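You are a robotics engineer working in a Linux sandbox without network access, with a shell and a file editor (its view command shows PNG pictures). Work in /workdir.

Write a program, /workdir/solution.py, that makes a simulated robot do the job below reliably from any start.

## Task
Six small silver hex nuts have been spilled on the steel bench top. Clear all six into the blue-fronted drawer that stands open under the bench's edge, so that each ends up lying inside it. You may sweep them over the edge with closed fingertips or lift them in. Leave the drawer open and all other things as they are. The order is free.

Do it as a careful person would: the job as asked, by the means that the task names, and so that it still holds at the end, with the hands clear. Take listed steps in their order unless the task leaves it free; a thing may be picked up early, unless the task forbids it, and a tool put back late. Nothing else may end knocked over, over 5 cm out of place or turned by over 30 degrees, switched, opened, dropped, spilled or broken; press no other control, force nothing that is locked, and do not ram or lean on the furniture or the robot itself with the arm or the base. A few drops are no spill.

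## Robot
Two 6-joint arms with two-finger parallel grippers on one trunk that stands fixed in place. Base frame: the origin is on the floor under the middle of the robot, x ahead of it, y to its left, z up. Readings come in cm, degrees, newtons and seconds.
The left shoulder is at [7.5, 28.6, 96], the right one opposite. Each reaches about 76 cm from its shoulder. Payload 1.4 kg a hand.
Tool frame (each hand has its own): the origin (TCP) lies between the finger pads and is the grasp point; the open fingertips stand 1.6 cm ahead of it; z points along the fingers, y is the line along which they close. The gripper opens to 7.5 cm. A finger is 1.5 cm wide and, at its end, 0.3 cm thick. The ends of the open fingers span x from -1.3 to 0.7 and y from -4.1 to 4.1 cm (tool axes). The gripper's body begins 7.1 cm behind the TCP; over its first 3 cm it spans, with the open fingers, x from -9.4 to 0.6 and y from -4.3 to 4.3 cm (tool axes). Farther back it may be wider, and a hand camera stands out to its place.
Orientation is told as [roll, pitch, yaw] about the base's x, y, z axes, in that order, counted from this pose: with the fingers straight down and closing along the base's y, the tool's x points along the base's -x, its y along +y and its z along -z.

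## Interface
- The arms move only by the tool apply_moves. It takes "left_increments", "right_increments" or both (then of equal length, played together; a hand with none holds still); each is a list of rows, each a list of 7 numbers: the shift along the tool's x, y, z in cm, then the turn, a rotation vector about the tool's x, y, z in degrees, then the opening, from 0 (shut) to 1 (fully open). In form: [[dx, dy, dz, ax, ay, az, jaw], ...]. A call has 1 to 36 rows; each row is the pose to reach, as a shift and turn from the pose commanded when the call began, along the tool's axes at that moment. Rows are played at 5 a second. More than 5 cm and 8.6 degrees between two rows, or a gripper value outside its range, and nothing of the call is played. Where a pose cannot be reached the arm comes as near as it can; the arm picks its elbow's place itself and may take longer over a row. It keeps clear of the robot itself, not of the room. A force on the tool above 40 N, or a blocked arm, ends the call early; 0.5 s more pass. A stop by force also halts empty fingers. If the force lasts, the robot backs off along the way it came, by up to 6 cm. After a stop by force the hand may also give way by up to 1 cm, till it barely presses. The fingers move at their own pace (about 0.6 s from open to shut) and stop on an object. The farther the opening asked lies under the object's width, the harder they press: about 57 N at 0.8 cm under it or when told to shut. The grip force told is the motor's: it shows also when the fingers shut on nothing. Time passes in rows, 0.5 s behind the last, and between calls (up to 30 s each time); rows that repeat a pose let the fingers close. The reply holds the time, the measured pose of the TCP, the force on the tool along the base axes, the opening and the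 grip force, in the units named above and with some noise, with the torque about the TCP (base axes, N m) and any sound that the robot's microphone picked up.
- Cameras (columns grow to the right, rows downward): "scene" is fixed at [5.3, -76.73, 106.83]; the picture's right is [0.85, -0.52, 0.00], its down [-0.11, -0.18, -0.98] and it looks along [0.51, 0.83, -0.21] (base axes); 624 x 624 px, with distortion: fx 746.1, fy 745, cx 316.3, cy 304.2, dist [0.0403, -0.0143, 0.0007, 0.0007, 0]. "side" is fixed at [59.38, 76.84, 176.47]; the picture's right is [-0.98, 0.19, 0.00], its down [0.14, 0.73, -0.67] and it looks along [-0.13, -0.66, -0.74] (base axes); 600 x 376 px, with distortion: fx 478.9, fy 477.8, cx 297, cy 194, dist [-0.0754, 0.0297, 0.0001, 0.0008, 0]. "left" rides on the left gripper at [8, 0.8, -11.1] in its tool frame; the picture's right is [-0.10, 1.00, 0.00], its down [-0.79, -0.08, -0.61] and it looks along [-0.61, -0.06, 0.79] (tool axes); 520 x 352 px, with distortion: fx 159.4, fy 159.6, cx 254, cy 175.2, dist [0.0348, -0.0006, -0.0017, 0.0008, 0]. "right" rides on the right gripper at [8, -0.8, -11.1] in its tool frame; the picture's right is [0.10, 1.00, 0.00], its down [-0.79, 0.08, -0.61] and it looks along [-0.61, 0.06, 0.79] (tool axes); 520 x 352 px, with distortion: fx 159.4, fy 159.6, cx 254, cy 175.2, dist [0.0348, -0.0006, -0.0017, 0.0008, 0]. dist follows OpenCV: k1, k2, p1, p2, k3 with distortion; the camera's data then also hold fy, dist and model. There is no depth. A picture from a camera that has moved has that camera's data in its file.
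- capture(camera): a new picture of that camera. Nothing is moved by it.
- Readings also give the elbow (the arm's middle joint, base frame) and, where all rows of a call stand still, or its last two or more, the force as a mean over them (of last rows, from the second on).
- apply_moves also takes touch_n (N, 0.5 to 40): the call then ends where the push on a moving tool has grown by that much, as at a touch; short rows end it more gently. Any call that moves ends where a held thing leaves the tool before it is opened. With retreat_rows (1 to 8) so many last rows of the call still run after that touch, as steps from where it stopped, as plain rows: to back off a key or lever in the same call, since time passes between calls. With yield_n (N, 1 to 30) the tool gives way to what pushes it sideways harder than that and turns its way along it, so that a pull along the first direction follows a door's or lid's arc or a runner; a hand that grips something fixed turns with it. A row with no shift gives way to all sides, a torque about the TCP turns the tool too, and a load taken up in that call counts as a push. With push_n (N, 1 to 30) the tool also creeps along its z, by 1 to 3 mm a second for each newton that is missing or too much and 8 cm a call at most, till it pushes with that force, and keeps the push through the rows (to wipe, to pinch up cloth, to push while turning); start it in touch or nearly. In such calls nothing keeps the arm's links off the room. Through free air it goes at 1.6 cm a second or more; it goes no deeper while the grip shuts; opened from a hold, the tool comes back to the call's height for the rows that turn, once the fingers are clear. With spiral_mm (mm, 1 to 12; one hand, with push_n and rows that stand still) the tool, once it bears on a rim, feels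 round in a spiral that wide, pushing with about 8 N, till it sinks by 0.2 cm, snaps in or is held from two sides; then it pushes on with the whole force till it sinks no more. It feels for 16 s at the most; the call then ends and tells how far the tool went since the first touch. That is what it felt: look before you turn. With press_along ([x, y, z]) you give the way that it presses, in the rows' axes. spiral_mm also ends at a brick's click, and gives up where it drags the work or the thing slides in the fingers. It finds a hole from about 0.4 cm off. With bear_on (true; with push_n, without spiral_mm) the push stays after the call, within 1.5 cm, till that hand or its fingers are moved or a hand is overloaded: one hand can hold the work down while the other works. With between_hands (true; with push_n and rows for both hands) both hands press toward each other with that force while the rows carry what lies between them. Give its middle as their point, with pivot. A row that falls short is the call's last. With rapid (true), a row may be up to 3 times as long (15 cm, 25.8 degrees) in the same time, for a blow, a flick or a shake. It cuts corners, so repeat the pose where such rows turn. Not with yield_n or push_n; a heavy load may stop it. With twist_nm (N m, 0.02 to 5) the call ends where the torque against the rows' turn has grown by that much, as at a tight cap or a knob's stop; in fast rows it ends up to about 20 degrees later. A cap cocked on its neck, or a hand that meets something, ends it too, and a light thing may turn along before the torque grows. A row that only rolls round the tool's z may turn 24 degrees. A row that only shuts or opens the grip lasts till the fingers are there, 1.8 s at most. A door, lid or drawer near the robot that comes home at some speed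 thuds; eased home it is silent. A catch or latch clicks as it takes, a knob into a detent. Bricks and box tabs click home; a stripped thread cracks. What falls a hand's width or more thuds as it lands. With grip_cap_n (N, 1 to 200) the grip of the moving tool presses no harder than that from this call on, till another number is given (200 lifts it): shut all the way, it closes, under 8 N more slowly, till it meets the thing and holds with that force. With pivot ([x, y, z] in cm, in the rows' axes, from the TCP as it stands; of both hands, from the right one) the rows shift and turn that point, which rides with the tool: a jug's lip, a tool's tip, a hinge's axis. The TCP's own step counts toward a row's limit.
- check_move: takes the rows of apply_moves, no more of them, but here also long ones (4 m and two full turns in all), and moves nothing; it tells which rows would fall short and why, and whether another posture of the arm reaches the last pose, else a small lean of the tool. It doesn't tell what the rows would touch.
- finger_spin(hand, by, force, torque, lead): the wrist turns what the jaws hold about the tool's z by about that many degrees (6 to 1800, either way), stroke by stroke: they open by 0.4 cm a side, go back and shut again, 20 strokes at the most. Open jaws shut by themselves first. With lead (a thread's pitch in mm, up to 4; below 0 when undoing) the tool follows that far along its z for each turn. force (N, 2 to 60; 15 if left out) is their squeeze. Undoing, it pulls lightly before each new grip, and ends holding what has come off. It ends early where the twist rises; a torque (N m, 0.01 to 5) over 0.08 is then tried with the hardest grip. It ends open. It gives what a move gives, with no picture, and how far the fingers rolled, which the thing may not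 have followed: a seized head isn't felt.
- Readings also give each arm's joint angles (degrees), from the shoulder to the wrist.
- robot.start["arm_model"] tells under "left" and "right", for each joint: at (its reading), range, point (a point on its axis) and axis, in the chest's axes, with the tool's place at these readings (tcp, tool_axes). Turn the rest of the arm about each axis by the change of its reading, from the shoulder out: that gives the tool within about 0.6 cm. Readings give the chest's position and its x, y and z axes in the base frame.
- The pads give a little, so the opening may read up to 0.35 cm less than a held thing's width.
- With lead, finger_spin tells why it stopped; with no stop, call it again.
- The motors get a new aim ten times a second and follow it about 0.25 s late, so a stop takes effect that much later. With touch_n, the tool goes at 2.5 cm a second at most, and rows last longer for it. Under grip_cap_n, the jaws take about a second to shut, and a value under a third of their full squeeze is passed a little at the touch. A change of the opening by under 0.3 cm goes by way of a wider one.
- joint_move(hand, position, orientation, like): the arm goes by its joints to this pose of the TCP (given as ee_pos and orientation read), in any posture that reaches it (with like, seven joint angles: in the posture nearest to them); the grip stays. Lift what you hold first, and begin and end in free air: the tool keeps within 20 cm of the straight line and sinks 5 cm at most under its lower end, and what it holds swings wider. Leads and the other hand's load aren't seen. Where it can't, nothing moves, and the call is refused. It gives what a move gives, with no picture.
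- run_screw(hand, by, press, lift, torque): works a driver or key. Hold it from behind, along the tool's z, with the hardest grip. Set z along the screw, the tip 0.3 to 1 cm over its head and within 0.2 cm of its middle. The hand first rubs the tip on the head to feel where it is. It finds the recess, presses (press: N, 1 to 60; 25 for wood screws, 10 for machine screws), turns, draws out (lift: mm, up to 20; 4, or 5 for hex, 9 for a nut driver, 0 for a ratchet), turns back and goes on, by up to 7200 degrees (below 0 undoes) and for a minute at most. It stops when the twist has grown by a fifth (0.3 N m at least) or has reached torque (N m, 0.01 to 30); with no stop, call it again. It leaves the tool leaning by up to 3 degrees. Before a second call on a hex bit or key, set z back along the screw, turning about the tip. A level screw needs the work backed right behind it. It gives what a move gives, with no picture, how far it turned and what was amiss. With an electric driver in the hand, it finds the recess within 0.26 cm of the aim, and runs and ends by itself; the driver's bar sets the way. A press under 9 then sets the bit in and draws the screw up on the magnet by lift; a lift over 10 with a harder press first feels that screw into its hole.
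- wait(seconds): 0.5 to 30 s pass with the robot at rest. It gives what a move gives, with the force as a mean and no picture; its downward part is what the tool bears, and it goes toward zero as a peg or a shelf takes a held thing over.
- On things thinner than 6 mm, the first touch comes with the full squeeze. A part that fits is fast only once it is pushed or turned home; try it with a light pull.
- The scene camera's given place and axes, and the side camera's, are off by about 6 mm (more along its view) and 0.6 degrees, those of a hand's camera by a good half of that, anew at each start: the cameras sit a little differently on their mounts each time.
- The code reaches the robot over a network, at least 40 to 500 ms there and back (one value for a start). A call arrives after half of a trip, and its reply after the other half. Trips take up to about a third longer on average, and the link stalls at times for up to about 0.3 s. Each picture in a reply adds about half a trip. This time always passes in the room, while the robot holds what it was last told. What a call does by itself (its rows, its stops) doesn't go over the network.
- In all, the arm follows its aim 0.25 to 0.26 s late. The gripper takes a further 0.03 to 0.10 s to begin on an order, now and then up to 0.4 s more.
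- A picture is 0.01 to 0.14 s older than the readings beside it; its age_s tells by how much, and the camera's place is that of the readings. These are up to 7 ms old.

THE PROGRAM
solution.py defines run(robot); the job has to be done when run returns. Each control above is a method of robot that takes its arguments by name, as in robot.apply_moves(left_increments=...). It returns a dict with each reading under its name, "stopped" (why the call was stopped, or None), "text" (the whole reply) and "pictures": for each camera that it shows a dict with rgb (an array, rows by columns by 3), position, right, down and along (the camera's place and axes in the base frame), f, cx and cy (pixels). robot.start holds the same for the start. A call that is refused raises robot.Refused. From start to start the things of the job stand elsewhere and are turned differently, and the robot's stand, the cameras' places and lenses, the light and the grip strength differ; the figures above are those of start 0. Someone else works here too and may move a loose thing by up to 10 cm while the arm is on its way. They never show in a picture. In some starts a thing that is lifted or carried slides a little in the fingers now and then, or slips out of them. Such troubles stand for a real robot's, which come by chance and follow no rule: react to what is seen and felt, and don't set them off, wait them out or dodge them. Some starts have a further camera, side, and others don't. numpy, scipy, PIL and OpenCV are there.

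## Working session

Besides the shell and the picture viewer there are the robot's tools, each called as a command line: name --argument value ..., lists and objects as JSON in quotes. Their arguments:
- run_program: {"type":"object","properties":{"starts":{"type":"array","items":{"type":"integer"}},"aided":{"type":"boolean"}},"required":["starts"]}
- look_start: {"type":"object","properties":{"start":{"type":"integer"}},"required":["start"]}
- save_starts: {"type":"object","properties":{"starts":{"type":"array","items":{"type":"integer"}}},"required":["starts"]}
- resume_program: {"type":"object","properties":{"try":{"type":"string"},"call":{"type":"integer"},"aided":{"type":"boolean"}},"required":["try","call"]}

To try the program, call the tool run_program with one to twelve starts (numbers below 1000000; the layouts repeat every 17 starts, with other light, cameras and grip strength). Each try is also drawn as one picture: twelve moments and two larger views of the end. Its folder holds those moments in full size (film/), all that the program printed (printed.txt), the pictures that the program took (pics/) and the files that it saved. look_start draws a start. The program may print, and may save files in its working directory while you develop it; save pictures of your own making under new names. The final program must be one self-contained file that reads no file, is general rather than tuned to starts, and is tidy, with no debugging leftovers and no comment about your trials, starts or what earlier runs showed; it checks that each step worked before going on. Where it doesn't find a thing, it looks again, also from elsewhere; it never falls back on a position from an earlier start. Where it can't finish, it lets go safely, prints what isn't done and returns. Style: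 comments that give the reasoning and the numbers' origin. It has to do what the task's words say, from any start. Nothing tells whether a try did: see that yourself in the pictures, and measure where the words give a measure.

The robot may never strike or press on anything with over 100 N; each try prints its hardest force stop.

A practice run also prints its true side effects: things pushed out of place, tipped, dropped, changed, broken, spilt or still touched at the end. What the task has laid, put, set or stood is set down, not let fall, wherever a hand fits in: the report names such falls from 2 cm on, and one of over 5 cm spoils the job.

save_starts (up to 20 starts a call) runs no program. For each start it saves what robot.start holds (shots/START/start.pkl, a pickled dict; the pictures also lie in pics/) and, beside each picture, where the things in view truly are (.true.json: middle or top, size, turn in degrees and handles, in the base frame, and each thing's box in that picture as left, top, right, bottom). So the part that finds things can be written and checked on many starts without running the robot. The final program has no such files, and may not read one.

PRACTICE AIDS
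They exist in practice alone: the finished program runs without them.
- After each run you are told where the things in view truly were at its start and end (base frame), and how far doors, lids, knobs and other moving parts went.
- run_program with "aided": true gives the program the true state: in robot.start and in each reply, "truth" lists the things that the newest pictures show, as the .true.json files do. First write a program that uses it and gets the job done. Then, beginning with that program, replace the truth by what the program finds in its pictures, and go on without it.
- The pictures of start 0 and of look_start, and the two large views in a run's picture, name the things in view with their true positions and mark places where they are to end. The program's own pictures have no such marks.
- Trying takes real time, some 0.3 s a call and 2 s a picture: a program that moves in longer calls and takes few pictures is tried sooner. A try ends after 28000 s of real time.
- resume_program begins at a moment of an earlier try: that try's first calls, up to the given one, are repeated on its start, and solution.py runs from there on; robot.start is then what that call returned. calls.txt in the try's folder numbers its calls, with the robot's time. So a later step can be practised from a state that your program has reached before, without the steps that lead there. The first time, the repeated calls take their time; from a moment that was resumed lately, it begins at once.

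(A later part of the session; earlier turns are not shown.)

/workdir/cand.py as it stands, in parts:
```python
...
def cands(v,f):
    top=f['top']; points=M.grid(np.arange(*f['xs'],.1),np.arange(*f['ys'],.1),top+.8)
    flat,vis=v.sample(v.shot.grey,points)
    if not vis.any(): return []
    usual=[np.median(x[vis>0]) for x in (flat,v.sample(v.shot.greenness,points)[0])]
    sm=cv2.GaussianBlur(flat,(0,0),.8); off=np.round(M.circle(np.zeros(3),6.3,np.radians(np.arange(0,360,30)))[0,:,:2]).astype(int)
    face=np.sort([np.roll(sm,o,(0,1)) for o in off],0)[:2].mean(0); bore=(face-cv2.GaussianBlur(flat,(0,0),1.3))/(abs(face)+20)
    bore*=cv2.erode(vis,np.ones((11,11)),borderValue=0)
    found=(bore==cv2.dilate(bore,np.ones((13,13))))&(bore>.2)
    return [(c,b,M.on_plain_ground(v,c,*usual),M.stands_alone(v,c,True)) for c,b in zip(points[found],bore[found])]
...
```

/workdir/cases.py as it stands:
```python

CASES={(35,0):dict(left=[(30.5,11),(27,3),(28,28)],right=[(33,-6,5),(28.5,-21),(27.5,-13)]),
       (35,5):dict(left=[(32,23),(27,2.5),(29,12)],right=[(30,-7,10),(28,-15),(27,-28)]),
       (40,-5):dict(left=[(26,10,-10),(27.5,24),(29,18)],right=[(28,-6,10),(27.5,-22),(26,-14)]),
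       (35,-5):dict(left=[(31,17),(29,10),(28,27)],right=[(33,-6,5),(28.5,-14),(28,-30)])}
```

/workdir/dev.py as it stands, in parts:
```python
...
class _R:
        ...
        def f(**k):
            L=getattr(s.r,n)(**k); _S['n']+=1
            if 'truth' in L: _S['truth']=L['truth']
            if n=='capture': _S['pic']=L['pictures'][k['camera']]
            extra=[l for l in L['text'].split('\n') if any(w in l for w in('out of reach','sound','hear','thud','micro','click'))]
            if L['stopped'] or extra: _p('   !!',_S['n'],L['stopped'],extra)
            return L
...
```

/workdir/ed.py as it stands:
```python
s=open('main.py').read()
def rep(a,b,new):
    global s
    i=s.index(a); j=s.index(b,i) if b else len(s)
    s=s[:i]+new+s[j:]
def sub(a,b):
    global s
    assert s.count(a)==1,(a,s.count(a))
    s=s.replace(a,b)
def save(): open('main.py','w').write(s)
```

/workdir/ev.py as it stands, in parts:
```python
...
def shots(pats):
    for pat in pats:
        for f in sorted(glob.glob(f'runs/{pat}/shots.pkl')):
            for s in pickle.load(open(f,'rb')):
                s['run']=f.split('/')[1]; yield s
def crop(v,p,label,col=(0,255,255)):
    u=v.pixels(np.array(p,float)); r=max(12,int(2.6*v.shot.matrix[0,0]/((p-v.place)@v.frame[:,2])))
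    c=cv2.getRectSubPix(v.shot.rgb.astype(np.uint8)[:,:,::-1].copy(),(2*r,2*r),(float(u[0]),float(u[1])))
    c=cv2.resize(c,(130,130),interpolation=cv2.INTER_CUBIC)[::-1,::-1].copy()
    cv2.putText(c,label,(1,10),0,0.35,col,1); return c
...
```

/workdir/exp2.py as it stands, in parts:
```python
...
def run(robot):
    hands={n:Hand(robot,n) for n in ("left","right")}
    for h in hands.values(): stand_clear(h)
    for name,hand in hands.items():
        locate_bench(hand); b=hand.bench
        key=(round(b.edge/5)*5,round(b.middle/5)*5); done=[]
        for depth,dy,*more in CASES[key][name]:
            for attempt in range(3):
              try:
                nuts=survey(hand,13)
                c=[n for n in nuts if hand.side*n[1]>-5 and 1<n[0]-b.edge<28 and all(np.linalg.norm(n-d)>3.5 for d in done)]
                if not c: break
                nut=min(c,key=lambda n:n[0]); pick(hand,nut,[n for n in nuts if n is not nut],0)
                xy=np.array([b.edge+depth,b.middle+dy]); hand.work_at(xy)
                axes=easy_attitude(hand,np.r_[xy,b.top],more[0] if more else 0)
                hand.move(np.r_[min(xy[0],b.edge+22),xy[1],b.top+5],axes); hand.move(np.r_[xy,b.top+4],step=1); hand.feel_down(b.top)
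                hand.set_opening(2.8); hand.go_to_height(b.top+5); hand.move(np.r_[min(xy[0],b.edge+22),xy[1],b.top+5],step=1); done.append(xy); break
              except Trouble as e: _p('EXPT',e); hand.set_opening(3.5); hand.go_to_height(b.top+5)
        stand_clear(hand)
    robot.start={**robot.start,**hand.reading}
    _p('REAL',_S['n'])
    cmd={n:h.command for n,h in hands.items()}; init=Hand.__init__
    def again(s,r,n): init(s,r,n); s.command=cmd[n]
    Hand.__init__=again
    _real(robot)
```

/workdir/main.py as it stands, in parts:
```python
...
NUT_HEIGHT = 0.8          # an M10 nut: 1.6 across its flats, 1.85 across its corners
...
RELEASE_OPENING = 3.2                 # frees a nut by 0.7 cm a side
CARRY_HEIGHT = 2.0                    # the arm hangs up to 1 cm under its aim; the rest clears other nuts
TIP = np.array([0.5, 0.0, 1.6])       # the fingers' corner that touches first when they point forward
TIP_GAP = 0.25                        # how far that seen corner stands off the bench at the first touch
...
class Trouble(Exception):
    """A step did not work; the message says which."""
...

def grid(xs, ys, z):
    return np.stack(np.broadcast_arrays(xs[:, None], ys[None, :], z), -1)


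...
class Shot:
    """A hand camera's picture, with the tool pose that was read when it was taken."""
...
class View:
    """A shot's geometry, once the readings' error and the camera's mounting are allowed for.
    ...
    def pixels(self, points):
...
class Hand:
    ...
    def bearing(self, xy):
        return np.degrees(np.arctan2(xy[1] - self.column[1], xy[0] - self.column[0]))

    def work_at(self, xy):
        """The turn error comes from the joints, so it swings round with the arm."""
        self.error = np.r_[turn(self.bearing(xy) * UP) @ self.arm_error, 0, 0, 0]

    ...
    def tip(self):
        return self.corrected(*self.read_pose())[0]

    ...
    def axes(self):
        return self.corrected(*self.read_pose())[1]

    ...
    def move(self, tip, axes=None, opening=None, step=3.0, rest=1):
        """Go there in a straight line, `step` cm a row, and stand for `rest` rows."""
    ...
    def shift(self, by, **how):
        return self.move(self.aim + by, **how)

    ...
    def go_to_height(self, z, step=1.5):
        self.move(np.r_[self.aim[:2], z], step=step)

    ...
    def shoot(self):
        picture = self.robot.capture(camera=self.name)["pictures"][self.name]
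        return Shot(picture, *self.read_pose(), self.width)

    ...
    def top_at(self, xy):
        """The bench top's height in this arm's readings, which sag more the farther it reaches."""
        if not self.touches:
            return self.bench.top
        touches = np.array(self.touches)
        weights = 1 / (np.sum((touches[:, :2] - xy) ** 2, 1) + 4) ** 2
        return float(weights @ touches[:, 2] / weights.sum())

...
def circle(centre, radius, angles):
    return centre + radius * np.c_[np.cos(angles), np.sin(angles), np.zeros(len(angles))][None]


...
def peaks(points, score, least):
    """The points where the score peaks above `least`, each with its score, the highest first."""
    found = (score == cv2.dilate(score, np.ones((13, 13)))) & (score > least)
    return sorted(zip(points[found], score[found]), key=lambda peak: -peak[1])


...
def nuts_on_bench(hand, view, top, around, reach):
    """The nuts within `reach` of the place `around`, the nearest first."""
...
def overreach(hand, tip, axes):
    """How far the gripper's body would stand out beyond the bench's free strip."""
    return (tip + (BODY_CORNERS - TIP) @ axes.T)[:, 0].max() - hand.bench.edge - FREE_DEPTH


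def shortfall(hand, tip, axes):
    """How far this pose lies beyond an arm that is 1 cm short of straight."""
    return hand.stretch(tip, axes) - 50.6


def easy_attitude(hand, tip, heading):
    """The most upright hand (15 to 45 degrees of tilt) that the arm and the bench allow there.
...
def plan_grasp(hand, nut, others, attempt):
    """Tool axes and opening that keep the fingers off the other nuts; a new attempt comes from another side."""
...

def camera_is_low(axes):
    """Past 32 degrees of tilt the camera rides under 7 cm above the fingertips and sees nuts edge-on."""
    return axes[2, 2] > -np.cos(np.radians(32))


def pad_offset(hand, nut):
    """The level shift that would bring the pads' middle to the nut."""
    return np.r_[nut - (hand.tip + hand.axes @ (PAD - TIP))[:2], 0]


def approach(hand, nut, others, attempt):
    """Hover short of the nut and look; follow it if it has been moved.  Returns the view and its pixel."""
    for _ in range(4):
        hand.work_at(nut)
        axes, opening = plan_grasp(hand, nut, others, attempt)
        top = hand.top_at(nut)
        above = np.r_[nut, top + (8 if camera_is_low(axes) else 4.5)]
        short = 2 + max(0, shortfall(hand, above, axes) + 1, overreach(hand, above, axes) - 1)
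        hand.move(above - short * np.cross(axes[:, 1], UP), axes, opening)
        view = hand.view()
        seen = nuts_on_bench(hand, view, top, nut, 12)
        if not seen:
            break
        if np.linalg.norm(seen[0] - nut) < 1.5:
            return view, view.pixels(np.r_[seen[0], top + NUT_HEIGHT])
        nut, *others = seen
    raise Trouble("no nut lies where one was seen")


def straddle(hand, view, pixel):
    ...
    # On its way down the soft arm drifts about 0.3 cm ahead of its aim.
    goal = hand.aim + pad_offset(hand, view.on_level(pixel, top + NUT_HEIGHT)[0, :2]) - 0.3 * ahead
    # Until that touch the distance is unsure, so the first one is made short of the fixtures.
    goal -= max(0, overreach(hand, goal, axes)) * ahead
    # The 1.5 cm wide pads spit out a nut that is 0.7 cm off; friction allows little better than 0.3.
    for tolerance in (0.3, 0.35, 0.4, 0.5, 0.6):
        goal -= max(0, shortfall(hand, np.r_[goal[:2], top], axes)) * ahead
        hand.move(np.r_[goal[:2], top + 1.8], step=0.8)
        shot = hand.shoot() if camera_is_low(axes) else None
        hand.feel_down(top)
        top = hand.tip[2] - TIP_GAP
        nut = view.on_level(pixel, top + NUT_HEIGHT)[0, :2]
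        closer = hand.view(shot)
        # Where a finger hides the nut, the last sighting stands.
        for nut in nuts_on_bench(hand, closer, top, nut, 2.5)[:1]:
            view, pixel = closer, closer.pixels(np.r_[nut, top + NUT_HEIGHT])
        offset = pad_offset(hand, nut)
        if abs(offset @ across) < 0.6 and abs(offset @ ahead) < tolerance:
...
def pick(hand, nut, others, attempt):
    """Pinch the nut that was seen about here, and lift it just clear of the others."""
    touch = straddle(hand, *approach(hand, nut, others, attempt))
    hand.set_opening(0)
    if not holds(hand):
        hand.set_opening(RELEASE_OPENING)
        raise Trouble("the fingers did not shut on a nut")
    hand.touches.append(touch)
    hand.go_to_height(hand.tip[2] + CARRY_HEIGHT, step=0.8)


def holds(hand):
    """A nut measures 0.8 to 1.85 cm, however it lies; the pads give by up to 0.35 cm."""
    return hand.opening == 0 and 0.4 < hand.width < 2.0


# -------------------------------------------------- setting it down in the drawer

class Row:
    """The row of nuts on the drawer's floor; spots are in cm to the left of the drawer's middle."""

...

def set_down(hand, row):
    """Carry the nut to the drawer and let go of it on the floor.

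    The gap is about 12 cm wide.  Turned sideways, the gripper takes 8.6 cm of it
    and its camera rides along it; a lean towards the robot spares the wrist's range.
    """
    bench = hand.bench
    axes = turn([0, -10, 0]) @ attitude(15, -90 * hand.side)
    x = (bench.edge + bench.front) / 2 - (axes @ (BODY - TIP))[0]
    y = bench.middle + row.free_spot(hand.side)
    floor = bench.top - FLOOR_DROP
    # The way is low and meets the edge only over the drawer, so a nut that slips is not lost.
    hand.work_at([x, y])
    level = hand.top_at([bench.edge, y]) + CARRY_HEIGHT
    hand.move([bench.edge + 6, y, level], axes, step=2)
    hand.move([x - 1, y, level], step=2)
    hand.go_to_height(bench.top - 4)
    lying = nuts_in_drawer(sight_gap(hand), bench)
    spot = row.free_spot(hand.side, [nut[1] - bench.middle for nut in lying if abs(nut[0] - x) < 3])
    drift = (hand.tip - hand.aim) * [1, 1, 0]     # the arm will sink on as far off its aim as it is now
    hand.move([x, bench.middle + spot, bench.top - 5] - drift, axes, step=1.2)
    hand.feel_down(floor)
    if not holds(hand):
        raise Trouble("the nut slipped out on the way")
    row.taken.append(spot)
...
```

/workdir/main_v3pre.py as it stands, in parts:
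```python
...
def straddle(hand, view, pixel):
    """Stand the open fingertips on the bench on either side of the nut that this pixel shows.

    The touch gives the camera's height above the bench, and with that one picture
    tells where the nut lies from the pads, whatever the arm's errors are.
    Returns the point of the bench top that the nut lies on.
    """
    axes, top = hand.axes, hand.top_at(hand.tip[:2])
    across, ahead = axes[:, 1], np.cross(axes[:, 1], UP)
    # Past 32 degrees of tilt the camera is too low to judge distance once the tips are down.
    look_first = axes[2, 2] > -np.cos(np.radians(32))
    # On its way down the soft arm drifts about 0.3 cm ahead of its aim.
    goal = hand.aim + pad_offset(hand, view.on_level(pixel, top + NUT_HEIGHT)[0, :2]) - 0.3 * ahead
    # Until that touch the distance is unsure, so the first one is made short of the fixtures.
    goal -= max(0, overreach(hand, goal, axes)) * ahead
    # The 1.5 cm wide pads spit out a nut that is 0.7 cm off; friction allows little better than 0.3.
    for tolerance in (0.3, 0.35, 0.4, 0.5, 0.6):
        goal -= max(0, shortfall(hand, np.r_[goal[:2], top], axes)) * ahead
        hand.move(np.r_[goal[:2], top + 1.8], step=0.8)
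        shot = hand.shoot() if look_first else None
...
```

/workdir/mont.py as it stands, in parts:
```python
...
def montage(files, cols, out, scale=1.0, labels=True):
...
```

```bash
cd /workdir && python3 - <<'E'
from ed import *
sub('''CARRY_HEIGHT = 2.0                    # the arm hangs up to 1 cm under its aim; the rest clears other nuts
''','')
sub('''def grid(xs, ys, z):''','''def tilt_of(axes):
    return np.degrees(np.arccos(np.clip(-axes[2, 2], -1, 1)))


def grid(xs, ys, z):''')
rep('def camera_is_low(','def pad_offset(','')
sub('''        above = np.r_[nut, top + (8 if camera_is_low(axes) else 4.5)]
''','''        # The camera sinks as the hand tilts; this keeps it 11.5 cm up, where it sees into the bore.
        above = np.r_[nut, top + np.interp(tilt_of(axes), [30, 45], [4.5, 8])]
''')
sub('''        shot = hand.shoot() if camera_is_low(axes) else None
''','''        # Past 32 degrees of tilt the camera is too low to judge distance once the tips are down.
        shot = hand.shoot() if tilt_of(axes) > 32 else None
''')
sub('''    """Pinch the nut that was seen about here, and lift it just clear of the others."""''','''    """Pinch the nut that was seen about here."""''')
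sub('''    hand.go_to_height(hand.tip[2] + CARRY_HEIGHT, step=0.8)
''','')
sub('''def set_down(hand, row):''','''def carry(hand, x, y, axes):
    """Lift the nut and bring it over this place in the gap.

    The way is low and meets the edge only over the drawer, so a nut that slips is not lost.
    """
    # The arm hangs 1 cm under its aim, 2 cm when stretched and tilted; one more cm clears other nuts.
    lift = np.interp(tilt_of(hand.axes), [30, 45], [2, 3])
    hand.go_to_height(hand.tip[2] + lift, step=0.8)
    hand.work_at([x, y])
    level = hand.top_at([hand.bench.edge, y]) + lift
    for stop in (hand.bench.edge + 6, x):
        check_hold(hand)
        hand.move([stop, y, level], axes, step=2)


def set_down(hand, row):''')
rep('''    # The way is low and meets the edge only over the drawer, so a nut that slips is not lost.
    hand.work_at([x, y])
    level = hand.top_at([bench.edge, y]) + CARRY_HEIGHT''','''    hand.go_to_height(bench.top - 4)''','''    carry(hand, x - 1, y, axes)       # 1 cm more room from the bench, until the gap has been sighted
''')
sub('''    if not holds(hand):
        raise Trouble("the nut slipped out on the way")
    row.taken''','''    check_hold(hand)
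    row.taken''')
sub('''    return hand.opening == 0 and 0.4 < hand.width < 2.0
''','''    return hand.opening == 0 and 0.4 < hand.width < 2.0


def check_hold(hand):
    if not holds(hand):
        raise Trouble("the nut slipped out on the way")
''')
save()
E
python3 -c "import main"; python3 -m pyflakes main.py 2>&1 | head; awk 'length>115{print FILENAME": "FNR": "length}' main.py; wc -l main.py; sed -n '/^def find_nuts/,$p' main.py
```

```text
python3.13: No module named pyflakes
883 main.py
def find_nuts(view, top, xs, ys, bare_until=None):
    """Middles (x, y) of the nuts on a level surface at height `top`, within these ranges.

    The picture is redrawn as if from above, 1 mm a pixel.  A nut's face may be
    brighter or duller than the bench, but its bore is darker than the face all round.
    Up to x = `bare_until`, any glinting thing of that size counts: a nut on edge may hide its bore.
    """
    points = grid(np.arange(*xs, 0.1), np.arange(*ys, 0.1), top + NUT_HEIGHT)
    flat, visible = view.sample(view.shot.grey, points)
    if not visible.any():
        return []
    usual_grey = np.median(flat[visible > 0])
    usual_hue = np.median(view.sample(view.shot.greenness, points)[0][visible > 0])
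    usable = cv2.erode(visible, np.ones((11, 11)), borderValue=0)
    smooth = cv2.GaussianBlur(flat, (0, 0), 0.8)
    offsets = np.round(circle(np.zeros(3), 6.3, np.radians(np.arange(0, 360, 30)))[0, :, :2]).astype(int)
    face = np.sort([np.roll(smooth, offset, (0, 1)) for offset in offsets], 0)[:2].mean(0)
    bores = (face - cv2.GaussianBlur(flat, (0, 0), 1.3)) / (np.abs(face) + 20)
    candidates = peaks(points, bores * usable, 0.2)
    if bare_until is not None:
        edges = view.sample(np.hypot(*np.gradient(view.shot.lightness)), points)[0] * visible
        glints = peaks(points, cv2.GaussianBlur(edges, (0, 0), 5) * usable, 0.08)
        candidates += [(centre, 0) for centre, _ in glints if centre[0] < bare_until]
    nuts = []
    for centre, bore in candidates:
        hue = ground_round(view, view.shot.greenness, centre)
        # The drawer's paint is about 0.12 greener than the bench: that tells which of them it lies on.
        if len(hue) < 6 or abs(np.median(hue) - usual_hue) > 0.06:
            continue
        if any(hidden_by(view, nut, centre) for nut in nuts):
            continue
        # A rod's dark end can score up to 0.38; a plainer bore is a nut's, whatever stands close by.
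        if bore > 0.45 or on_even_ground(view, centre, usual_grey) and stands_alone(view, centre, bore > 0):
            nuts.append(centre)
    return [nut[:2] for nut in nuts]


def nuts_on_bench(hand, view, top, around, reach):
    """The nuts within `reach` of the place `around`, the nearest first."""
    edge, (x, y) = hand.bench.edge, around
    # Far nuts can seem 3 cm farther than they are, and one may have been moved 10 cm back.
    back = edge + FREE_DEPTH + 3.5
    xs = (np.clip(x - reach - 1, edge - 1.2, back - 3),
          np.clip(x + reach + 1, edge + 5, back + 8 if hand.looks_harder else back))
    nuts = find_nuts(view, top, xs, (y - reach - 1, y + reach + 1), back if hand.looks_harder else None)
    nuts = [nut for nut in nuts if np.linalg.norm(nut - around) < reach]
    return sorted(nuts, key=lambda nut: np.linalg.norm(nut - around))


def overreach(hand, tip, axes):
    """How far the gripper's body would stand out beyond the bench's free strip."""
    return (tip + (BODY_CORNERS - TIP) @ axes.T)[:, 0].max() - hand.bench.edge - FREE_DEPTH


def shortfall(hand, tip, axes):
    """How far this pose lies beyond an arm that is 1 cm short of straight."""
    return hand.stretch(tip, axes) - 50.6


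def easy_attitude(hand, tip, heading):
    """The most upright hand (15 to 45 degrees of tilt) that the arm and the bench allow there.

    Upright, the camera sees best how far ahead a nut lies; beyond 45 degrees it
    would near the bench.  Tilt keeps the elbow bent and the body off the fixtures.
    """
    for tilt in range(15, 46, 2):
        axes = attitude(tilt, heading)
        if shortfall(hand, tip, axes) < -3 and overreach(hand, tip, axes) < 0:
            break
    return axes


def survey(hand, across):
    """The nuts that this hand sees from above the bench, `across` cm to its own side."""
    bench, y, nuts = hand.bench, hand.side * across, []
    # These looks have the bench clear of the fingers as far back as 20, 30 and 40 cm.
    for depth, height in ((9, 12), (20, 8), (25, 9))[:3 if hand.looks_harder else 2]:
        tip = np.array([bench.edge + depth, y, bench.top + height])
        hand.work_at(tip)
        hand.move(tip, easy_attitude(hand, tip, hand.bearing(tip) / 2), FULL_OPENING)
        found = nuts_on_bench(hand, hand.view(), hand.top_at(tip[:2]), tip[:2], 24)
        nuts += [nut for nut in found if all(np.linalg.norm(nut - other) > 2.5 for other in nuts)]
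    return nuts


# ------------------------------------------------------------ picking a nut up

def plan_grasp(hand, nut, others, attempt):
    """Tool axes and opening that keep the fingers off the other nuts; a new attempt comes from another side."""
    tip = np.r_[nut, hand.top_at(nut) + 1]
    options = []
    for swing in range(-50, 51, 10):
        axes = easy_attitude(hand, tip, hand.bearing(nut) + swing)
        beyond = shortfall(hand, tip, axes)
        strain = (max(0, beyond + 3) + 10 * max(0, beyond) + 4 * max(0, overreach(hand, tip, axes))
                  + 8 * (1 + axes[2, 2]))
        for opening in (4.2, 3.7, 3.2):
            fingers = [nut + side * (opening / 2 + 0.2) * axes[:2, 1] for side in (-1, -0.5, 0.5, 1)]
            room = min([np.linalg.norm(finger - other) for finger in fingers for other in others], default=9)
            overhang = max(0, hand.bench.edge + 1 - min(finger[0] for finger in fingers))
            cost = (abs(swing - (0, 25, -25)[attempt % 3]) / 40 + (4.2 - opening) / 2
                    + 3 * max(0, 2.4 - room) + overhang + strain)
            options.append((cost, axes, opening))
    return min(options, key=lambda option: option[0])[1:]


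def pad_offset(hand, nut):
    """The level shift that would bring the pads' middle to the nut."""
    return np.r_[nut - (hand.tip + hand.axes @ (PAD - TIP))[:2], 0]


def approach(hand, nut, others, attempt):
    """Hover short of the nut and look; follow it if it has been moved.  Returns the view and its pixel."""
    for _ in range(4):
        hand.work_at(nut)
        axes, opening = plan_grasp(hand, nut, others, attempt)
        top = hand.top_at(nut)
        # The camera sinks as the hand tilts; this keeps it 11.5 cm up, where it sees into the bore.
        above = np.r_[nut, top + np.interp(tilt_of(axes), [30, 45], [4.5, 8])]
        short = 2 + max(0, shortfall(hand, above, axes) + 1, overreach(hand, above, axes) - 1)
        hand.move(above - short * np.cross(axes[:, 1], UP), axes, opening)
        view = hand.view()
        seen = nuts_on_bench(hand, view, top, nut, 12)
        if not seen:
            break
        if np.linalg.norm(seen[0] - nut) < 1.5:
            return view, view.pixels(np.r_[seen[0], top + NUT_HEIGHT])
        nut, *others = seen
    raise Trouble("no nut lies where one was seen")


def straddle(hand, view, pixel):
    """Stand the open fingertips on the bench on either side of the nut that this pixel shows.

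    The touch gives the camera's height above the bench, and with that one picture
    tells where the nut lies from the pads, whatever the arm's errors are.
    Returns the point of the bench top that the nut lies on.
    """
    axes, top = hand.axes, hand.top_at(hand.tip[:2])
    across, ahead = axes[:, 1], np.cross(axes[:, 1], UP)
    # On its way down the soft arm drifts about 0.3 cm ahead of its aim.
    goal = hand.aim + pad_offset(hand, view.on_level(pixel, top + NUT_HEIGHT)[0, :2]) - 0.3 * ahead
    # Until that touch the distance is unsure, so the first one is made short of the fixtures.
    goal -= max(0, overreach(hand, goal, axes)) * ahead
    # The 1.5 cm wide pads spit out a nut that is 0.7 cm off; friction allows little better than 0.3.
    for tolerance in (0.3, 0.35, 0.4, 0.5, 0.6):
        goal -= max(0, shortfall(hand, np.r_[goal[:2], top], axes)) * ahead
        hand.move(np.r_[goal[:2], top + 1.8], step=0.8)
        # Past 32 degrees of tilt the camera is too low to judge distance once the tips are down.
        shot = hand.shoot() if tilt_of(axes) > 32 else None
        hand.feel_down(top)
        top = hand.tip[2] - TIP_GAP
        nut = view.on_level(pixel, top + NUT_HEIGHT)[0, :2]
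        closer = hand.view(shot)
        # Where a finger hides the nut, the last sighting stands.
        for nut in nuts_on_bench(hand, closer, top, nut, 2.5)[:1]:
            view, pixel = closer, closer.pixels(np.r_[nut, top + NUT_HEIGHT])
        offset = pad_offset(hand, nut)
        if abs(offset @ across) < 0.6 and abs(offset @ ahead) < tolerance:
            return np.r_[nut, top]
        # Coming in the same way again makes friction leave the hand equally far from its aim.
        goal += offset
        if shortfall(hand, np.r_[goal[:2], top], axes) > 1:
            raise Trouble("a nut lies beyond this arm's reach")
        hand.go_to_height(top + 3)
        hand.move(np.r_[goal[:2], top + 4.5] - 2 * ahead, step=1)
    raise Trouble("the fingers could not be set round the nut")


def pick(hand, nut, others, attempt):
    """Pinch the nut that was seen about here."""
    touch = straddle(hand, *approach(hand, nut, others, attempt))
    hand.set_opening(0)
    if not holds(hand):
        hand.set_opening(RELEASE_OPENING)
        raise Trouble("the fingers did not shut on a nut")
    hand.touches.append(touch)


def holds(hand):
    """A nut measures 0.8 to 1.85 cm, however it lies; the pads give by up to 0.35 cm."""
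    return hand.opening == 0 and 0.4 < hand.width < 2.0


def check_hold(hand):
    if not holds(hand):
        raise Trouble("the nut slipped out on the way")


# -------------------------------------------------- setting it down in the drawer

class Row:
    """The row of nuts on the drawer's floor; spots are in cm to the left of the drawer's middle."""

    def __init__(self):
        self.taken = []       # spots that a hand has been down to
        self.clutter = []     # spots where the drawer's own contents lie
        self.count = 0        # nuts set down
        self.seen = 0         # nuts seen at the last look into the drawer

    def free_spot(self, side, lying=()):
        """The first spot from this hand's side with 3.2 cm of room for nut and fingers, else the roomiest.

        `lying` may add nuts that fell in.
        """
        fallen = [nut for nut in lying if all(abs(nut - spot) > 1.5 for spot in self.taken)]
        others = np.array(self.taken + self.clutter + fallen)
        spots = np.arange(-12, 12.1, 0.1)[::-side]    # farther out, the camera would near the drawer's wall
        return max(spots, key=lambda spot: np.abs(spot - others).min(initial=3.2))


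def sight_gap(hand):
    """Refine the hand's pose by the two edges of the gap that it hangs in.  Returns the view.

    If they are not made out, the pose stays: it is good to 0.5 cm and the way down is felt.
    """
    shot, before = hand.shoot(), hand.error
    try:
        found = find_edges(hand.view(shot), hand.bench, 3)
    except Trouble:
        return hand.view(shot)

    def residuals(error):
        misses = hand.bench.misses(View(shot, error, hand.mount), found)
        return np.r_[misses / 0.1, (error - before) / [1.5, 1.5, 1.5, 0.5, 0.5, 0.5]]

    fit = least_squares(residuals, before)
    if np.abs(fit.fun).max() < 3:
        hand.error = fit.x
    return hand.view(shot)


def nuts_in_drawer(view, bench):
    return find_nuts(view, bench.top - FLOOR_DROP, (bench.front, bench.edge + 3),
                     (bench.middle - 25, bench.middle + 25))


def inspect_drawer(hand, row):
    """Look straight down into the gap: count the nuts, and note where larger things lie."""
    bench = hand.bench
    tip = np.array([bench.edge + 1, bench.middle + hand.side * 3, bench.top + 4])
    hand.work_at(tip)
    hand.move(tip, attitude(10), FULL_OPENING)
    view = hand.view()
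    row.seen = len(nuts_in_drawer(view, bench))
    spots = np.arange(-17, 17, 0.1)
    strip = grid(np.arange(bench.front + 4, bench.edge, 0.1), bench.middle + spots, bench.top - FLOOR_DROP)
    lightness = view.sample(view.shot.lightness, strip)[0]
    # Shade alters the floor's lightness by about 0.2.  Patches under 1.2 cm wide, like a nut's rim, drop out.
    odd = (np.abs(lightness - np.median(lightness)) > 0.35).astype(np.uint8)
    row.clutter = list(spots[cv2.morphologyEx(odd, cv2.MORPH_OPEN, np.ones((12, 12))).any(0)])


def carry(hand, x, y, axes):
    """Lift the nut and bring it over this place in the gap.

    The way is low and meets the edge only over the drawer, so a nut that slips is not lost.
    """
    # The arm hangs 1 cm under its aim, 2 cm when stretched and tilted; one more cm clears other nuts.
    lift = np.interp(tilt_of(hand.axes), [30, 45], [2, 3])
    hand.go_to_height(hand.tip[2] + lift, step=0.8)
    hand.work_at([x, y])
    level = hand.top_at([hand.bench.edge, y]) + lift
    for stop in (hand.bench.edge + 6, x):
        check_hold(hand)
        hand.move([stop, y, level], axes, step=2)


def set_down(hand, row):
    """Carry the nut to the drawer and let go of it on the floor.

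    The gap is about 12 cm wide.  Turned sideways, the gripper takes 8.6 cm of it
    and its camera rides along it; a lean towards the robot spares the wrist's range.
    """
    bench = hand.bench
    axes = turn([0, -10, 0]) @ attitude(15, -90 * hand.side)
    x = (bench.edge + bench.front) / 2 - (axes @ (BODY - TIP))[0]
    y = bench.middle + row.free_spot(hand.side)
    floor = bench.top - FLOOR_DROP
    carry(hand, x - 1, y, axes)       # 1 cm more room from the bench, until the gap has been sighted
    hand.go_to_height(bench.top - 4)
    lying = nuts_in_drawer(sight_gap(hand), bench)
    spot = row.free_spot(hand.side, [nut[1] - bench.middle for nut in lying if abs(nut[0] - x) < 3])
    drift = (hand.tip - hand.aim) * [1, 1, 0]     # the arm will sink on as far off its aim as it is now
    hand.move([x, bench.middle + spot, bench.top - 5] - drift, axes, step=1.2)
    hand.feel_down(floor)
    check_hold(hand)
    row.taken.append(spot)
    if hand.tip[2] > floor + 2:
        raise Trouble("something is in the way in the drawer")
    # Just off the floor, the opening fingers cannot drag the drawer along its runners.
    hand.go_to_height(hand.tip[2] + 0.3)
    hand.set_opening(RELEASE_OPENING)
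    row.count += 1


def withdraw(hand):
    """Come straight up; a nut that is still held is laid back on the bench."""
    bench = hand.bench
    hand.go_to_height(max(hand.aim[2], bench.top + 5))
    if holds(hand):
        back = np.array([bench.edge + 6, hand.aim[1], bench.top + 4])
        hand.move(back, easy_attitude(hand, back, hand.bearing(back)), step=2)
        hand.feel_down(hand.top_at(back[:2]))
        hand.set_opening(RELEASE_OPENING)
        hand.go_to_height(bench.top + 5)


# ---------------------------------------------------------------- the whole job

def clear_side(hand, across, row):
    """Put away the nuts on this hand's half of the bench, looking afresh for each.

    The nearest goes first, so that none lies in the way of the next.
    """
    failures = []

    def attempts(nut):
        return sum(np.linalg.norm(nut - failure) < 2.5 for failure in failures)

    while row.count < NUT_COUNT and len(failures) < 12:
        nuts = survey(hand, across)
        # The halves overlap by as much as the two arms' readings may disagree.
        mine = [nut for nut in nuts if hand.side * nut[1] > -2 and attempts(nut) < 3]
        if not mine:
            break
        nut = min(mine, key=lambda nut: (attempts(nut), nut[0]))
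        try:
            pick(hand, nut, [other for other in nuts if other is not nut], attempts(nut))
            set_down(hand, row)
        except Trouble as trouble:
            hand.report(trouble)
            failures.append(nut)
        withdraw(hand)


def stand_clear(hand):
    """Empty the hand and park it; a move that is stopped is taken up again."""
    for _ in range(3):
        try:
            if hand.bench is not None:
                withdraw(hand)
            hand.park()
            return
        except Trouble as trouble:
            hand.report(trouble)


def run(robot):
    hands = [Hand(robot, "left"), Hand(robot, "right")]
    row = Row()
    for hand in hands:
        stand_clear(hand)
    # One round does the job.  If a nut is left over, the others look for it harder and from elsewhere.
    for across, harder in ((13, False), (13, True), (28, True), (5, True)):
        for hand in hands:
            hand.looks_harder = harder
            try:
                locate_bench(hand)
                inspect_drawer(hand, row)
                clear_side(hand, across, row)
                inspect_drawer(hand, row)
            except Trouble as trouble:
                hand.report(trouble)
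            stand_clear(hand)
        if row.count == NUT_COUNT or harder and row.seen >= NUT_COUNT:
            print(f"Done: {row.count} nuts were set down in the drawer, and {row.seen} are seen in it.")
            return
    print(f"Not done: of {NUT_COUNT} nuts, {row.count} were set down in the drawer "
          f"and {row.seen} are seen in it.")
```

```bash
cd /workdir && python3 - <<'E'
from ed import *
sub('''        return self.move(self.aim + by, **how)''','''        self.move(self.aim + by, **how)''')
sub('''def find_nuts(view, top, xs, ys, bare_until=None):
    """Middles (x, y) of the nuts on a level surface at height `top`, within these ranges.

    The picture is redrawn as if from above, 1 mm a pixel.  A nut's face may be
    brighter or duller than the bench, but its bore is darker than the face all round.
    Up to x = `bare_until`, any glinting thing of that size counts: a nut on edge may hide its bore.
    """''','''def bore_scores(flat):
    """By what share each pixel of a plan view is darker than the darkest part of a ring round it.

    A nut's face may be brighter or duller than the bench, but its bore is darker
    than the face all round.  The ring, 6.3 mm out, lies midway between bore and flats.
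    """
    smooth = cv2.GaussianBlur(flat, (0, 0), 0.8)
    offsets = np.round(circle(np.zeros(3), 6.3, np.radians(np.arange(0, 360, 30)))[0, :, :2]).astype(int)
    face = np.sort([np.roll(smooth, offset, (0, 1)) for offset in offsets], 0)[:2].mean(0)
    return (face - cv2.GaussianBlur(flat, (0, 0), 1.3)) / (np.abs(face) + 20)


def find_nuts(view, top, xs, ys, bare_until=None):
    """Middles (x, y) of the nuts on a level surface at height `top`, within these ranges.

    The picture is redrawn as if from above, 1 mm a pixel, and searched for bores.  Up to
    x = `bare_until`, any glinting thing of a nut's size counts too: a nut on edge may hide its bore.
    """''')
rep('''    smooth = cv2.GaussianBlur(flat, (0, 0), 0.8)
    offsets = np.round(circle(np.zeros(3), 6.3, np.radians(np.arange(0, 360, 30)))[0, :, :2]).astype(int)
    face = np.sort([np.roll(smooth, offset, (0, 1)) for offset in offsets], 0)[:2].mean(0)
    bores =''','''    if bare_until is not None:''','''    candidates = peaks(points, bore_scores(flat) * usable, 0.2)   # what a far nut in shade still scores
''')
rep('def plan_grasp(','def pad_offset(','''def plan_grasp(hand, nut, others, attempt):
    """Tool axes and opening that keep the fingers off the other nuts; a new attempt comes from another side.

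    Costs count about one for each cm that is amiss, and more where that would spoil the grasp.
    """
    tip = np.r_[nut, hand.top_at(nut) + 1]
    options = []
    for swing in range(-50, 51, 10):
        axes = easy_attitude(hand, tip, hand.bearing(nut) + swing)
        beyond = shortfall(hand, tip, axes)
        # A nearly straight arm, a pose out of reach, the body among the fixtures, and tilt.
        strain = (max(0, beyond + 3) + 10 * max(0, beyond) + 4 * max(0, overreach(hand, tip, axes))
                  + 8 * (1 + axes[2, 2]))
        for opening in (4.2, 3.7, RELEASE_OPENING):     # 1.2 to 0.7 cm of play a side
            fingers = [nut + side * (opening / 2 + 0.2) * axes[:2, 1] for side in (-1, -0.5, 0.5, 1)]
            # Half a nut, half a finger and the play make 2.4 cm.
            crowding = max([0] + [2.4 - np.linalg.norm(finger - other) for finger in fingers for other in others])
            overhang = max(0, hand.bench.edge + 1 - min(finger[0] for finger in fingers))
            detour = abs(swing - (0, 25, -25)[attempt % 3]) / 40
            options.append((detour + (4.2 - opening) / 2 + 3 * crowding + overhang + strain, axes, opening))
    return min(options, key=lambda option: option[0])[1:]


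''')
sub('''        # Where a finger hides the nut, the last sighting stands.
        for nut in nuts_on_bench(hand, closer, top, nut, 2.5)[:1]:
            view, pixel = closer, closer.pixels(np.r_[nut, top + NUT_HEIGHT])
''','''        seen = nuts_on_bench(hand, closer, top, nut, 2.5)
        if seen:                      # where a finger hides the nut, the last sighting stands
            nut = seen[0]
            view, pixel = closer, closer.pixels(np.r_[nut, top + NUT_HEIGHT])
''')
sub('''    # One round does the job.  If a nut is left over, the others look for it harder and from elsewhere.
''','''    # From 13 cm to its own side a hand sees its half of the drawer's width, so one round does the
    # job.  If a nut is left over, further rounds look for it harder, from farther out and farther in.
''')
sub('''    """Hover short of the nut and look; follow it if it has been moved.  Returns the view and its pixel."""''','''    """Hover short of the nut and look; follow it if it has been moved, which may be by 10 cm.

    Returns the view and the nut's pixel in it.
    """''')
save()
E
python3 -c "import main"; awk 'length>115{print FILENAME": "FNR": "length}' main.py; python3 ev.py '019*'; cat main.py exp2.py cases.py dev.py > solution.py; sed -i 's/pick(hand,nut,\[n for n in nuts if n is not nut\],0)$/pick(hand,nut,[n for n in nuts if n is not nut],0); hand.go_to_height(hand.tip[2]+3)/' exp2.py; grep -n "pick(" exp2.py; cat main.py exp2.py cases.py dev.py > solution.py
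```

```text
589 shots tp 639 fp 20 miss 28
15:                nut=min(c,key=lambda n:n[0]); pick(hand,nut,[n for n in nuts if n is not nut],0); hand.go_to_height(hand.tip[2]+3)
```

run_program --starts '[28,19,17,24]' --aided true

```text
start 28: the program ran to its end; ended at 929 s after 652 calls; force stops 0; side effects: none; picture: runs/022_start28/film.png
truly, at the start (base frame, cm): nut middle [37.7, -4.4, 82.4], turned -28.0 degrees; left bench drawer top [45.0, 0.0, 66.4], turned -90.0 degrees; nut middle [59.0, -8.5, 82.4], turned -16.0 degrees; nut middle [41.9, -9.3, 82.4], turned -49.0 degrees; nut middle [58.0, 9.4, 82.4], turned 34.0 degrees; nut middle [57.1, 3.9, 82.4], turned 120.0 degrees; nut middle [49.1, 14.2, 82.4], turned -137.0 degrees; tape measure middle [33.0, -14.0, 69.7], turned -70.0 degrees; left bench drawer middle [35.6, 0.0, 70.0], slid to 16.0 (shut 0.0, open 38.0); flat screwdriver middle [39.0, 12.0, 67.9], turned -93.0 degrees; socket middle [44.0, -12.0, 67.8], turned -90.0 degrees; locating pin middle [65.4, 2.5, 82.6], turned -176.0 degrees; locating pin middle [71.0, 14.1, 86.8], turned -90.0 degrees; locating pin middle [71.0, 10.4, 86.8], turned -90.0 degrees; engine block middle [73.0, -21.0, 89.0], turned -86.0 degrees; locating pin middle [71.0, 6.6, 86.8], turned -90.0 degrees
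truly, at the end (base frame, cm): nut middle [30.6, 2.9, 66.8], turned -88.0 degrees; left bench drawer top [45.0, 0.0, 66.4], turned -90.0 degrees; nut middle [30.5, -7.2, 66.8], turned 49.0 degrees; nut middle [30.6, -4.0, 66.8], turned -5.0 degrees; nut middle [30.9, 12.1, 66.8], turned -32.0 degrees; nut middle [30.7, 6.2, 66.8], turned 60.0 degrees; nut middle [30.5, 9.5, 66.8], turned 153.0 degrees; tape measure middle [33.0, -14.0, 69.7], turned -70.0 degrees; flat screwdriver middle [39.0, 12.0, 67.9], turned -93.0 degrees; socket middle [44.0, -12.0, 67.8], turned -90.0 degrees
truly, parts that move: left bench drawer slides from 0 (shut) to 380 (open) mm: 160 at the start, 159.7 to 160 on the way, 159.7 at the end; cradle lock lever turns from 0 (shut) to 80 (open) degrees: 0 at the start, 0 to 0 on the way, 0 at the end
Done: 6 nuts were set down in the drawer, and 6 are seen in it.

start 19: the program ran to its end; ended at 999 s after 662 calls; force stops 0; side effects: none; picture: runs/022_start19/film.png
truly, at the start (base frame, cm): nut middle [46.2, 6.4, 82.4], turned -4.0 degrees; left bench drawer top [45.0, 5.0, 66.4], turned -90.0 degrees; nut middle [53.7, -10.7, 82.4], turned -7.0 degrees; nut middle [45.7, 17.5, 82.4], turned 36.0 degrees; nut middle [45.9, -5.3, 82.4], turned -135.0 degrees; nut middle [50.9, 7.1, 82.4], turned 136.0 degrees; nut middle [57.9, 8.1, 82.4], turned 150.0 degrees; tape measure middle [33.0, -9.0, 69.7], turned -70.0 degrees; flat screwdriver middle [39.0, 17.0, 67.9], turned -93.0 degrees; left bench drawer middle [35.6, 5.0, 70.0], slid to 16.0 (shut 0.0, open 38.0); socket middle [44.0, -7.0, 67.8], turned -90.0 degrees; pliers middle [47.3, 16.8, 67.2], turned -85.0 degrees; locating pin middle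 [65.4, 7.5, 82.6], turned -176.0 degrees; torch middle [54.0, -8.0, 68.6], turned -80.0 degrees; locating pin middle [71.0, 19.1, 86.8], turned -90.0 degrees; locating pin middle [71.0, 15.4, 86.8], turned -90.0 degrees
truly, at the end (base frame, cm): nut middle [30.6, 7.5, 66.8], turned -59.0 degrees; left bench drawer top [45.0, 5.0, 66.4], turned -90.0 degrees; nut middle [30.6, 0.4, 66.8], turned -86.0 degrees; nut middle [30.3, 10.8, 66.8], turned -27.0 degrees; nut middle [30.4, 4.1, 66.8], turned 152.0 degrees; nut middle [30.3, 16.9, 66.8], turned 78.0 degrees; nut middle [30.5, 13.7, 66.8], turned 92.0 degrees; flat screwdriver middle [39.0, 17.0, 67.9], turned -93.0 degrees; tape measure middle [33.0, -9.0, 69.7], turned -70.0 degrees; pliers middle [47.3, 16.8, 67.2], turned -85.0 degrees; left bench drawer middle [35.6, 5.0, 70.0], slid to 15.98 (shut 0.0, open 38.0); socket middle [44.0, -7.0, 67.8], turned -90.0 degrees
truly, parts that move: left bench drawer slides from 0 (shut) to 380 (open) mm: 160 at the start, 159.8 to 160 on the way, 159.8 at the end
left hand: the fingers could not be set round the nut
left hand: a nut lies beyond this arm's reach
Done: 6 nuts were set down in the drawer, and 6 are seen in it.

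start 17: the program ran to its end; ended at 796 s after 640 calls; force stops 0; side effects: none; picture: runs/022_start17/film.png
truly, at the start (base frame, cm): nut middle [64.1, -14.6, 82.4], turned 67.0 degrees; nut middle [63.3, -26.8, 82.4], turned 128.0 degrees; nut middle [53.4, -16.4, 82.4], turned 39.0 degrees; nut middle [56.7, -9.6, 82.4], turned -60.0 degrees; nut middle [47.2, 5.3, 82.4], turned 145.0 degrees; nut middle [51.7, 9.6, 82.4], turned 152.0 degrees; tape measure middle [38.0, -19.0, 69.7], turned -70.0 degrees; left bench drawer middle [40.6, -5.0, 70.0], slid to 16.0 (shut 0.0, open 38.0); flat screwdriver middle [44.0, 7.0, 67.9], turned -93.0 degrees
truly, at the end (base frame, cm): nut middle [35.7, -9.2, 66.8], turned 147.0 degrees; nut middle [35.8, -12.1, 66.8], turned -152.0 degrees; nut middle [35.8, -6.1, 66.8], turned 114.0 degrees; nut middle [35.8, -2.9, 66.8], turned 26.0 degrees; nut middle [35.4, 8.1, 66.8], turned 92.0 degrees; nut middle [35.5, 4.5, 66.8], turned 93.0 degrees; tape measure middle [38.0, -19.0, 69.7], turned -70.0 degrees; left bench drawer middle [40.6, -5.0, 70.0], slid to 15.97 (shut 0.0, open 38.0); flat screwdriver middle [44.0, 7.0, 67.9], turned -93.0 degrees
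truly, parts that move: left bench drawer slides from 0 (shut) to 380 (open) mm: 160 at the start, 159.7 to 160 on the way, 159.7 at the end; cradle lock lever turns from 0 (shut) to 80 (open) degrees: 0 at the start, 0 to 0 on the way, 0 at the end
Done: 6 nuts were set down in the drawer, and 6 are seen in it.

start 24: the program ran to its end; ended at 972 s after 718 calls; force stops 0; side effects: none; picture: runs/022_start24/film.png
truly, at the start (base frame, cm): nut middle [48.4, 0.1, 82.4], turned 171.0 degrees; nut middle [48.3, -13.4, 82.4], turned 17.0 degrees; nut middle [56.5, -3.8, 82.4], turned 174.0 degrees; nut middle [41.6, -11.0, 82.4], turned -74.0 degrees; nut middle [50.7, -9.3, 82.4], turned 39.0 degrees; nut middle [49.7, 7.7, 82.4], turned -120.0 degrees; tape measure middle [33.0, -19.0, 69.7], turned -70.0 degrees; left bench drawer middle [35.6, -5.0, 70.0], slid to 16.0 (shut 0.0, open 38.0); flat screwdriver middle [39.0, 7.0, 67.9], turned -93.0 degrees; locating pin middle [65.4, -2.5, 82.6], turned -176.0 degrees
truly, at the end (base frame, cm): nut middle [30.4, 1.1, 66.8], turned 127.0 degrees; nut middle [64.2, -18.3, 82.4], turned -2.0 degrees; nut middle [30.6, 8.0, 66.8], turned 113.0 degrees; nut middle [30.4, -11.7, 66.8], turned -34.0 degrees; nut middle [30.4, -9.1, 66.8], turned 88.0 degrees; nut middle [30.5, 4.8, 66.8], turned -177.0 degrees; tape measure middle [33.0, -19.0, 69.7], turned -70.0 degrees; left bench drawer middle [35.6, -5.0, 70.0], slid to 15.98 (shut 0.0, open 38.0); flat screwdriver middle [39.0, 7.0, 67.9], turned -93.0 degrees
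truly, parts that move: left bench drawer slides from 0 (shut) to 380 (open) mm: 160 at the start, 159.8 to 160 on the way, 159.8 at the end; cradle lock lever turns from 0 (shut) to 80 (open) degrees: 0 at the start, 0 to 0 on the way, 0 at the end
right hand: no nut lies where one was seen
right hand: no nut lies where one was seen
right hand: no nut lies where one was seen
Not done: of 6 nuts, 5 were set down in the drawer and 5 are seen in it.
```

```bash
cd /workdir && awk '/^REAL/{f=1} f' runs/022_start24/dev.txt | grep "SURVEY.*right\|TROUBLE\|PICKED.*right" | cut -c1-130; cat > c9.py <<'E'
from cand import *
run=sys.argv[1]; xy=np.array([float(x) for x in sys.argv[2].split(',')]); n0=int(sys.argv[3]); ims=[]
for s in shots([run]):
    if s['n']<n0 or not s['finds'] or s['finds'][0]['top']<75: continue
    sh=M.Shot(s['pic'],s['tcp'],s['axes'],s['width']); f=s['finds'][0]; v=M.View(sh,s['error'],s['mount']); p=np.r_[xy,f['top']+.8]
    if not f['ys'][0]<xy[1]<f['ys'][1] or f['xs'][1]<xy[0]: continue
    C=[(b,g,a) for c,b,g,a in cands(v,f) if np.linalg.norm(c[:2]-xy)<3]
    ims.append(cv2.resize(crop(v,p,f"{s['n']} "+' '.join(f'{b:.2f}/{int(g)}{int(a)}' for b,g,a in C)),(195,195)))
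montage(ims[:40],8,'v/a.png')
E
python3 c9.py 022_start24 64.2,-18.3 280
```

```text
SURVEY 467 right []
SURVEY 503 right [[65.1, -18.7], [69.5, -10.4]]
PICKED 533 right w 1.51 tip [ 69.07 -10.41  82.56] []
SURVEY 560 right [[64.5, -18.6], [64.0, -34.4]]
PICKED 587 right w 1.52 tip [ 63.95 -35.3   82.48] []
SURVEY 615 right []
SURVEY 651 right []
SURVEY 687 right [[65.4, -19.2]]
pick TROUBLE 689 no nut lies where one was seen
SURVEY 696 right [[64.4, -18.4]]
pick TROUBLE 698 no nut lies where one was seen
SURVEY 705 right [[65.3, -19.2]]
pick TROUBLE 707 no nut lies where one was seen
SURVEY 714 right []Traceback (most recent call last):
  File "/workdir/c9.py", line 7, in <module>
    C=[(b,g,a) for c,b,g,a in cands(v,f) if np.linalg.norm(c[:2]-xy)<3]
                              ~~~~~^^^^^
  File "/workdir/cand.py", line 12, in cands
    return [(c,b,M.on_plain_ground(v,c,*usual),M.stands_alone(v,c,True)) for c,b in zip(points[found],bore[found])]
                 ^^^^^^^^^^^^^^^^^
AttributeError: module 'main' has no attribute 'on_plain_ground'. Did you mean: 'on_even_ground'?
```

View /workdir/v/a.png

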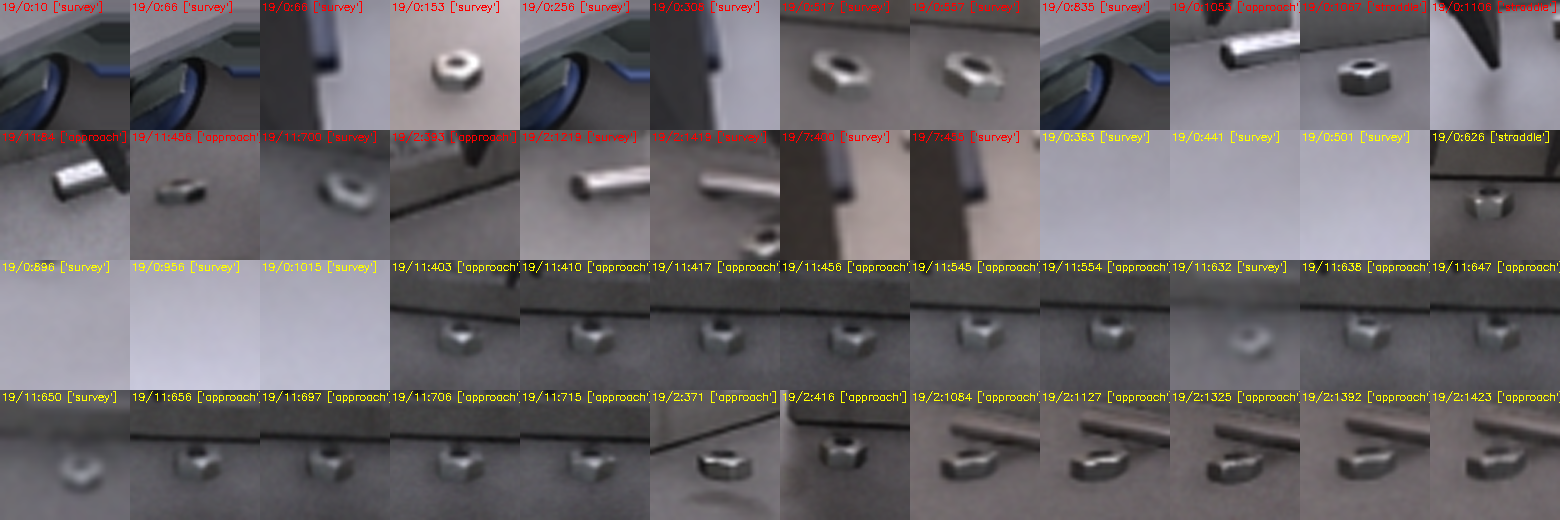

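```bash
cd /workdir && sed -i 's/M.on_plain_ground(v,c,\*usual)/len(M.ground_round(v,v.shot.grey,c))>5 and M.on_even_ground(v,c,usual[0])/; s/&(bore>.2)/\&(bore>.12)/' cand.py && python3 c9.py 022_start24 64.2,-18.3 280
```

```text
(no output)
```

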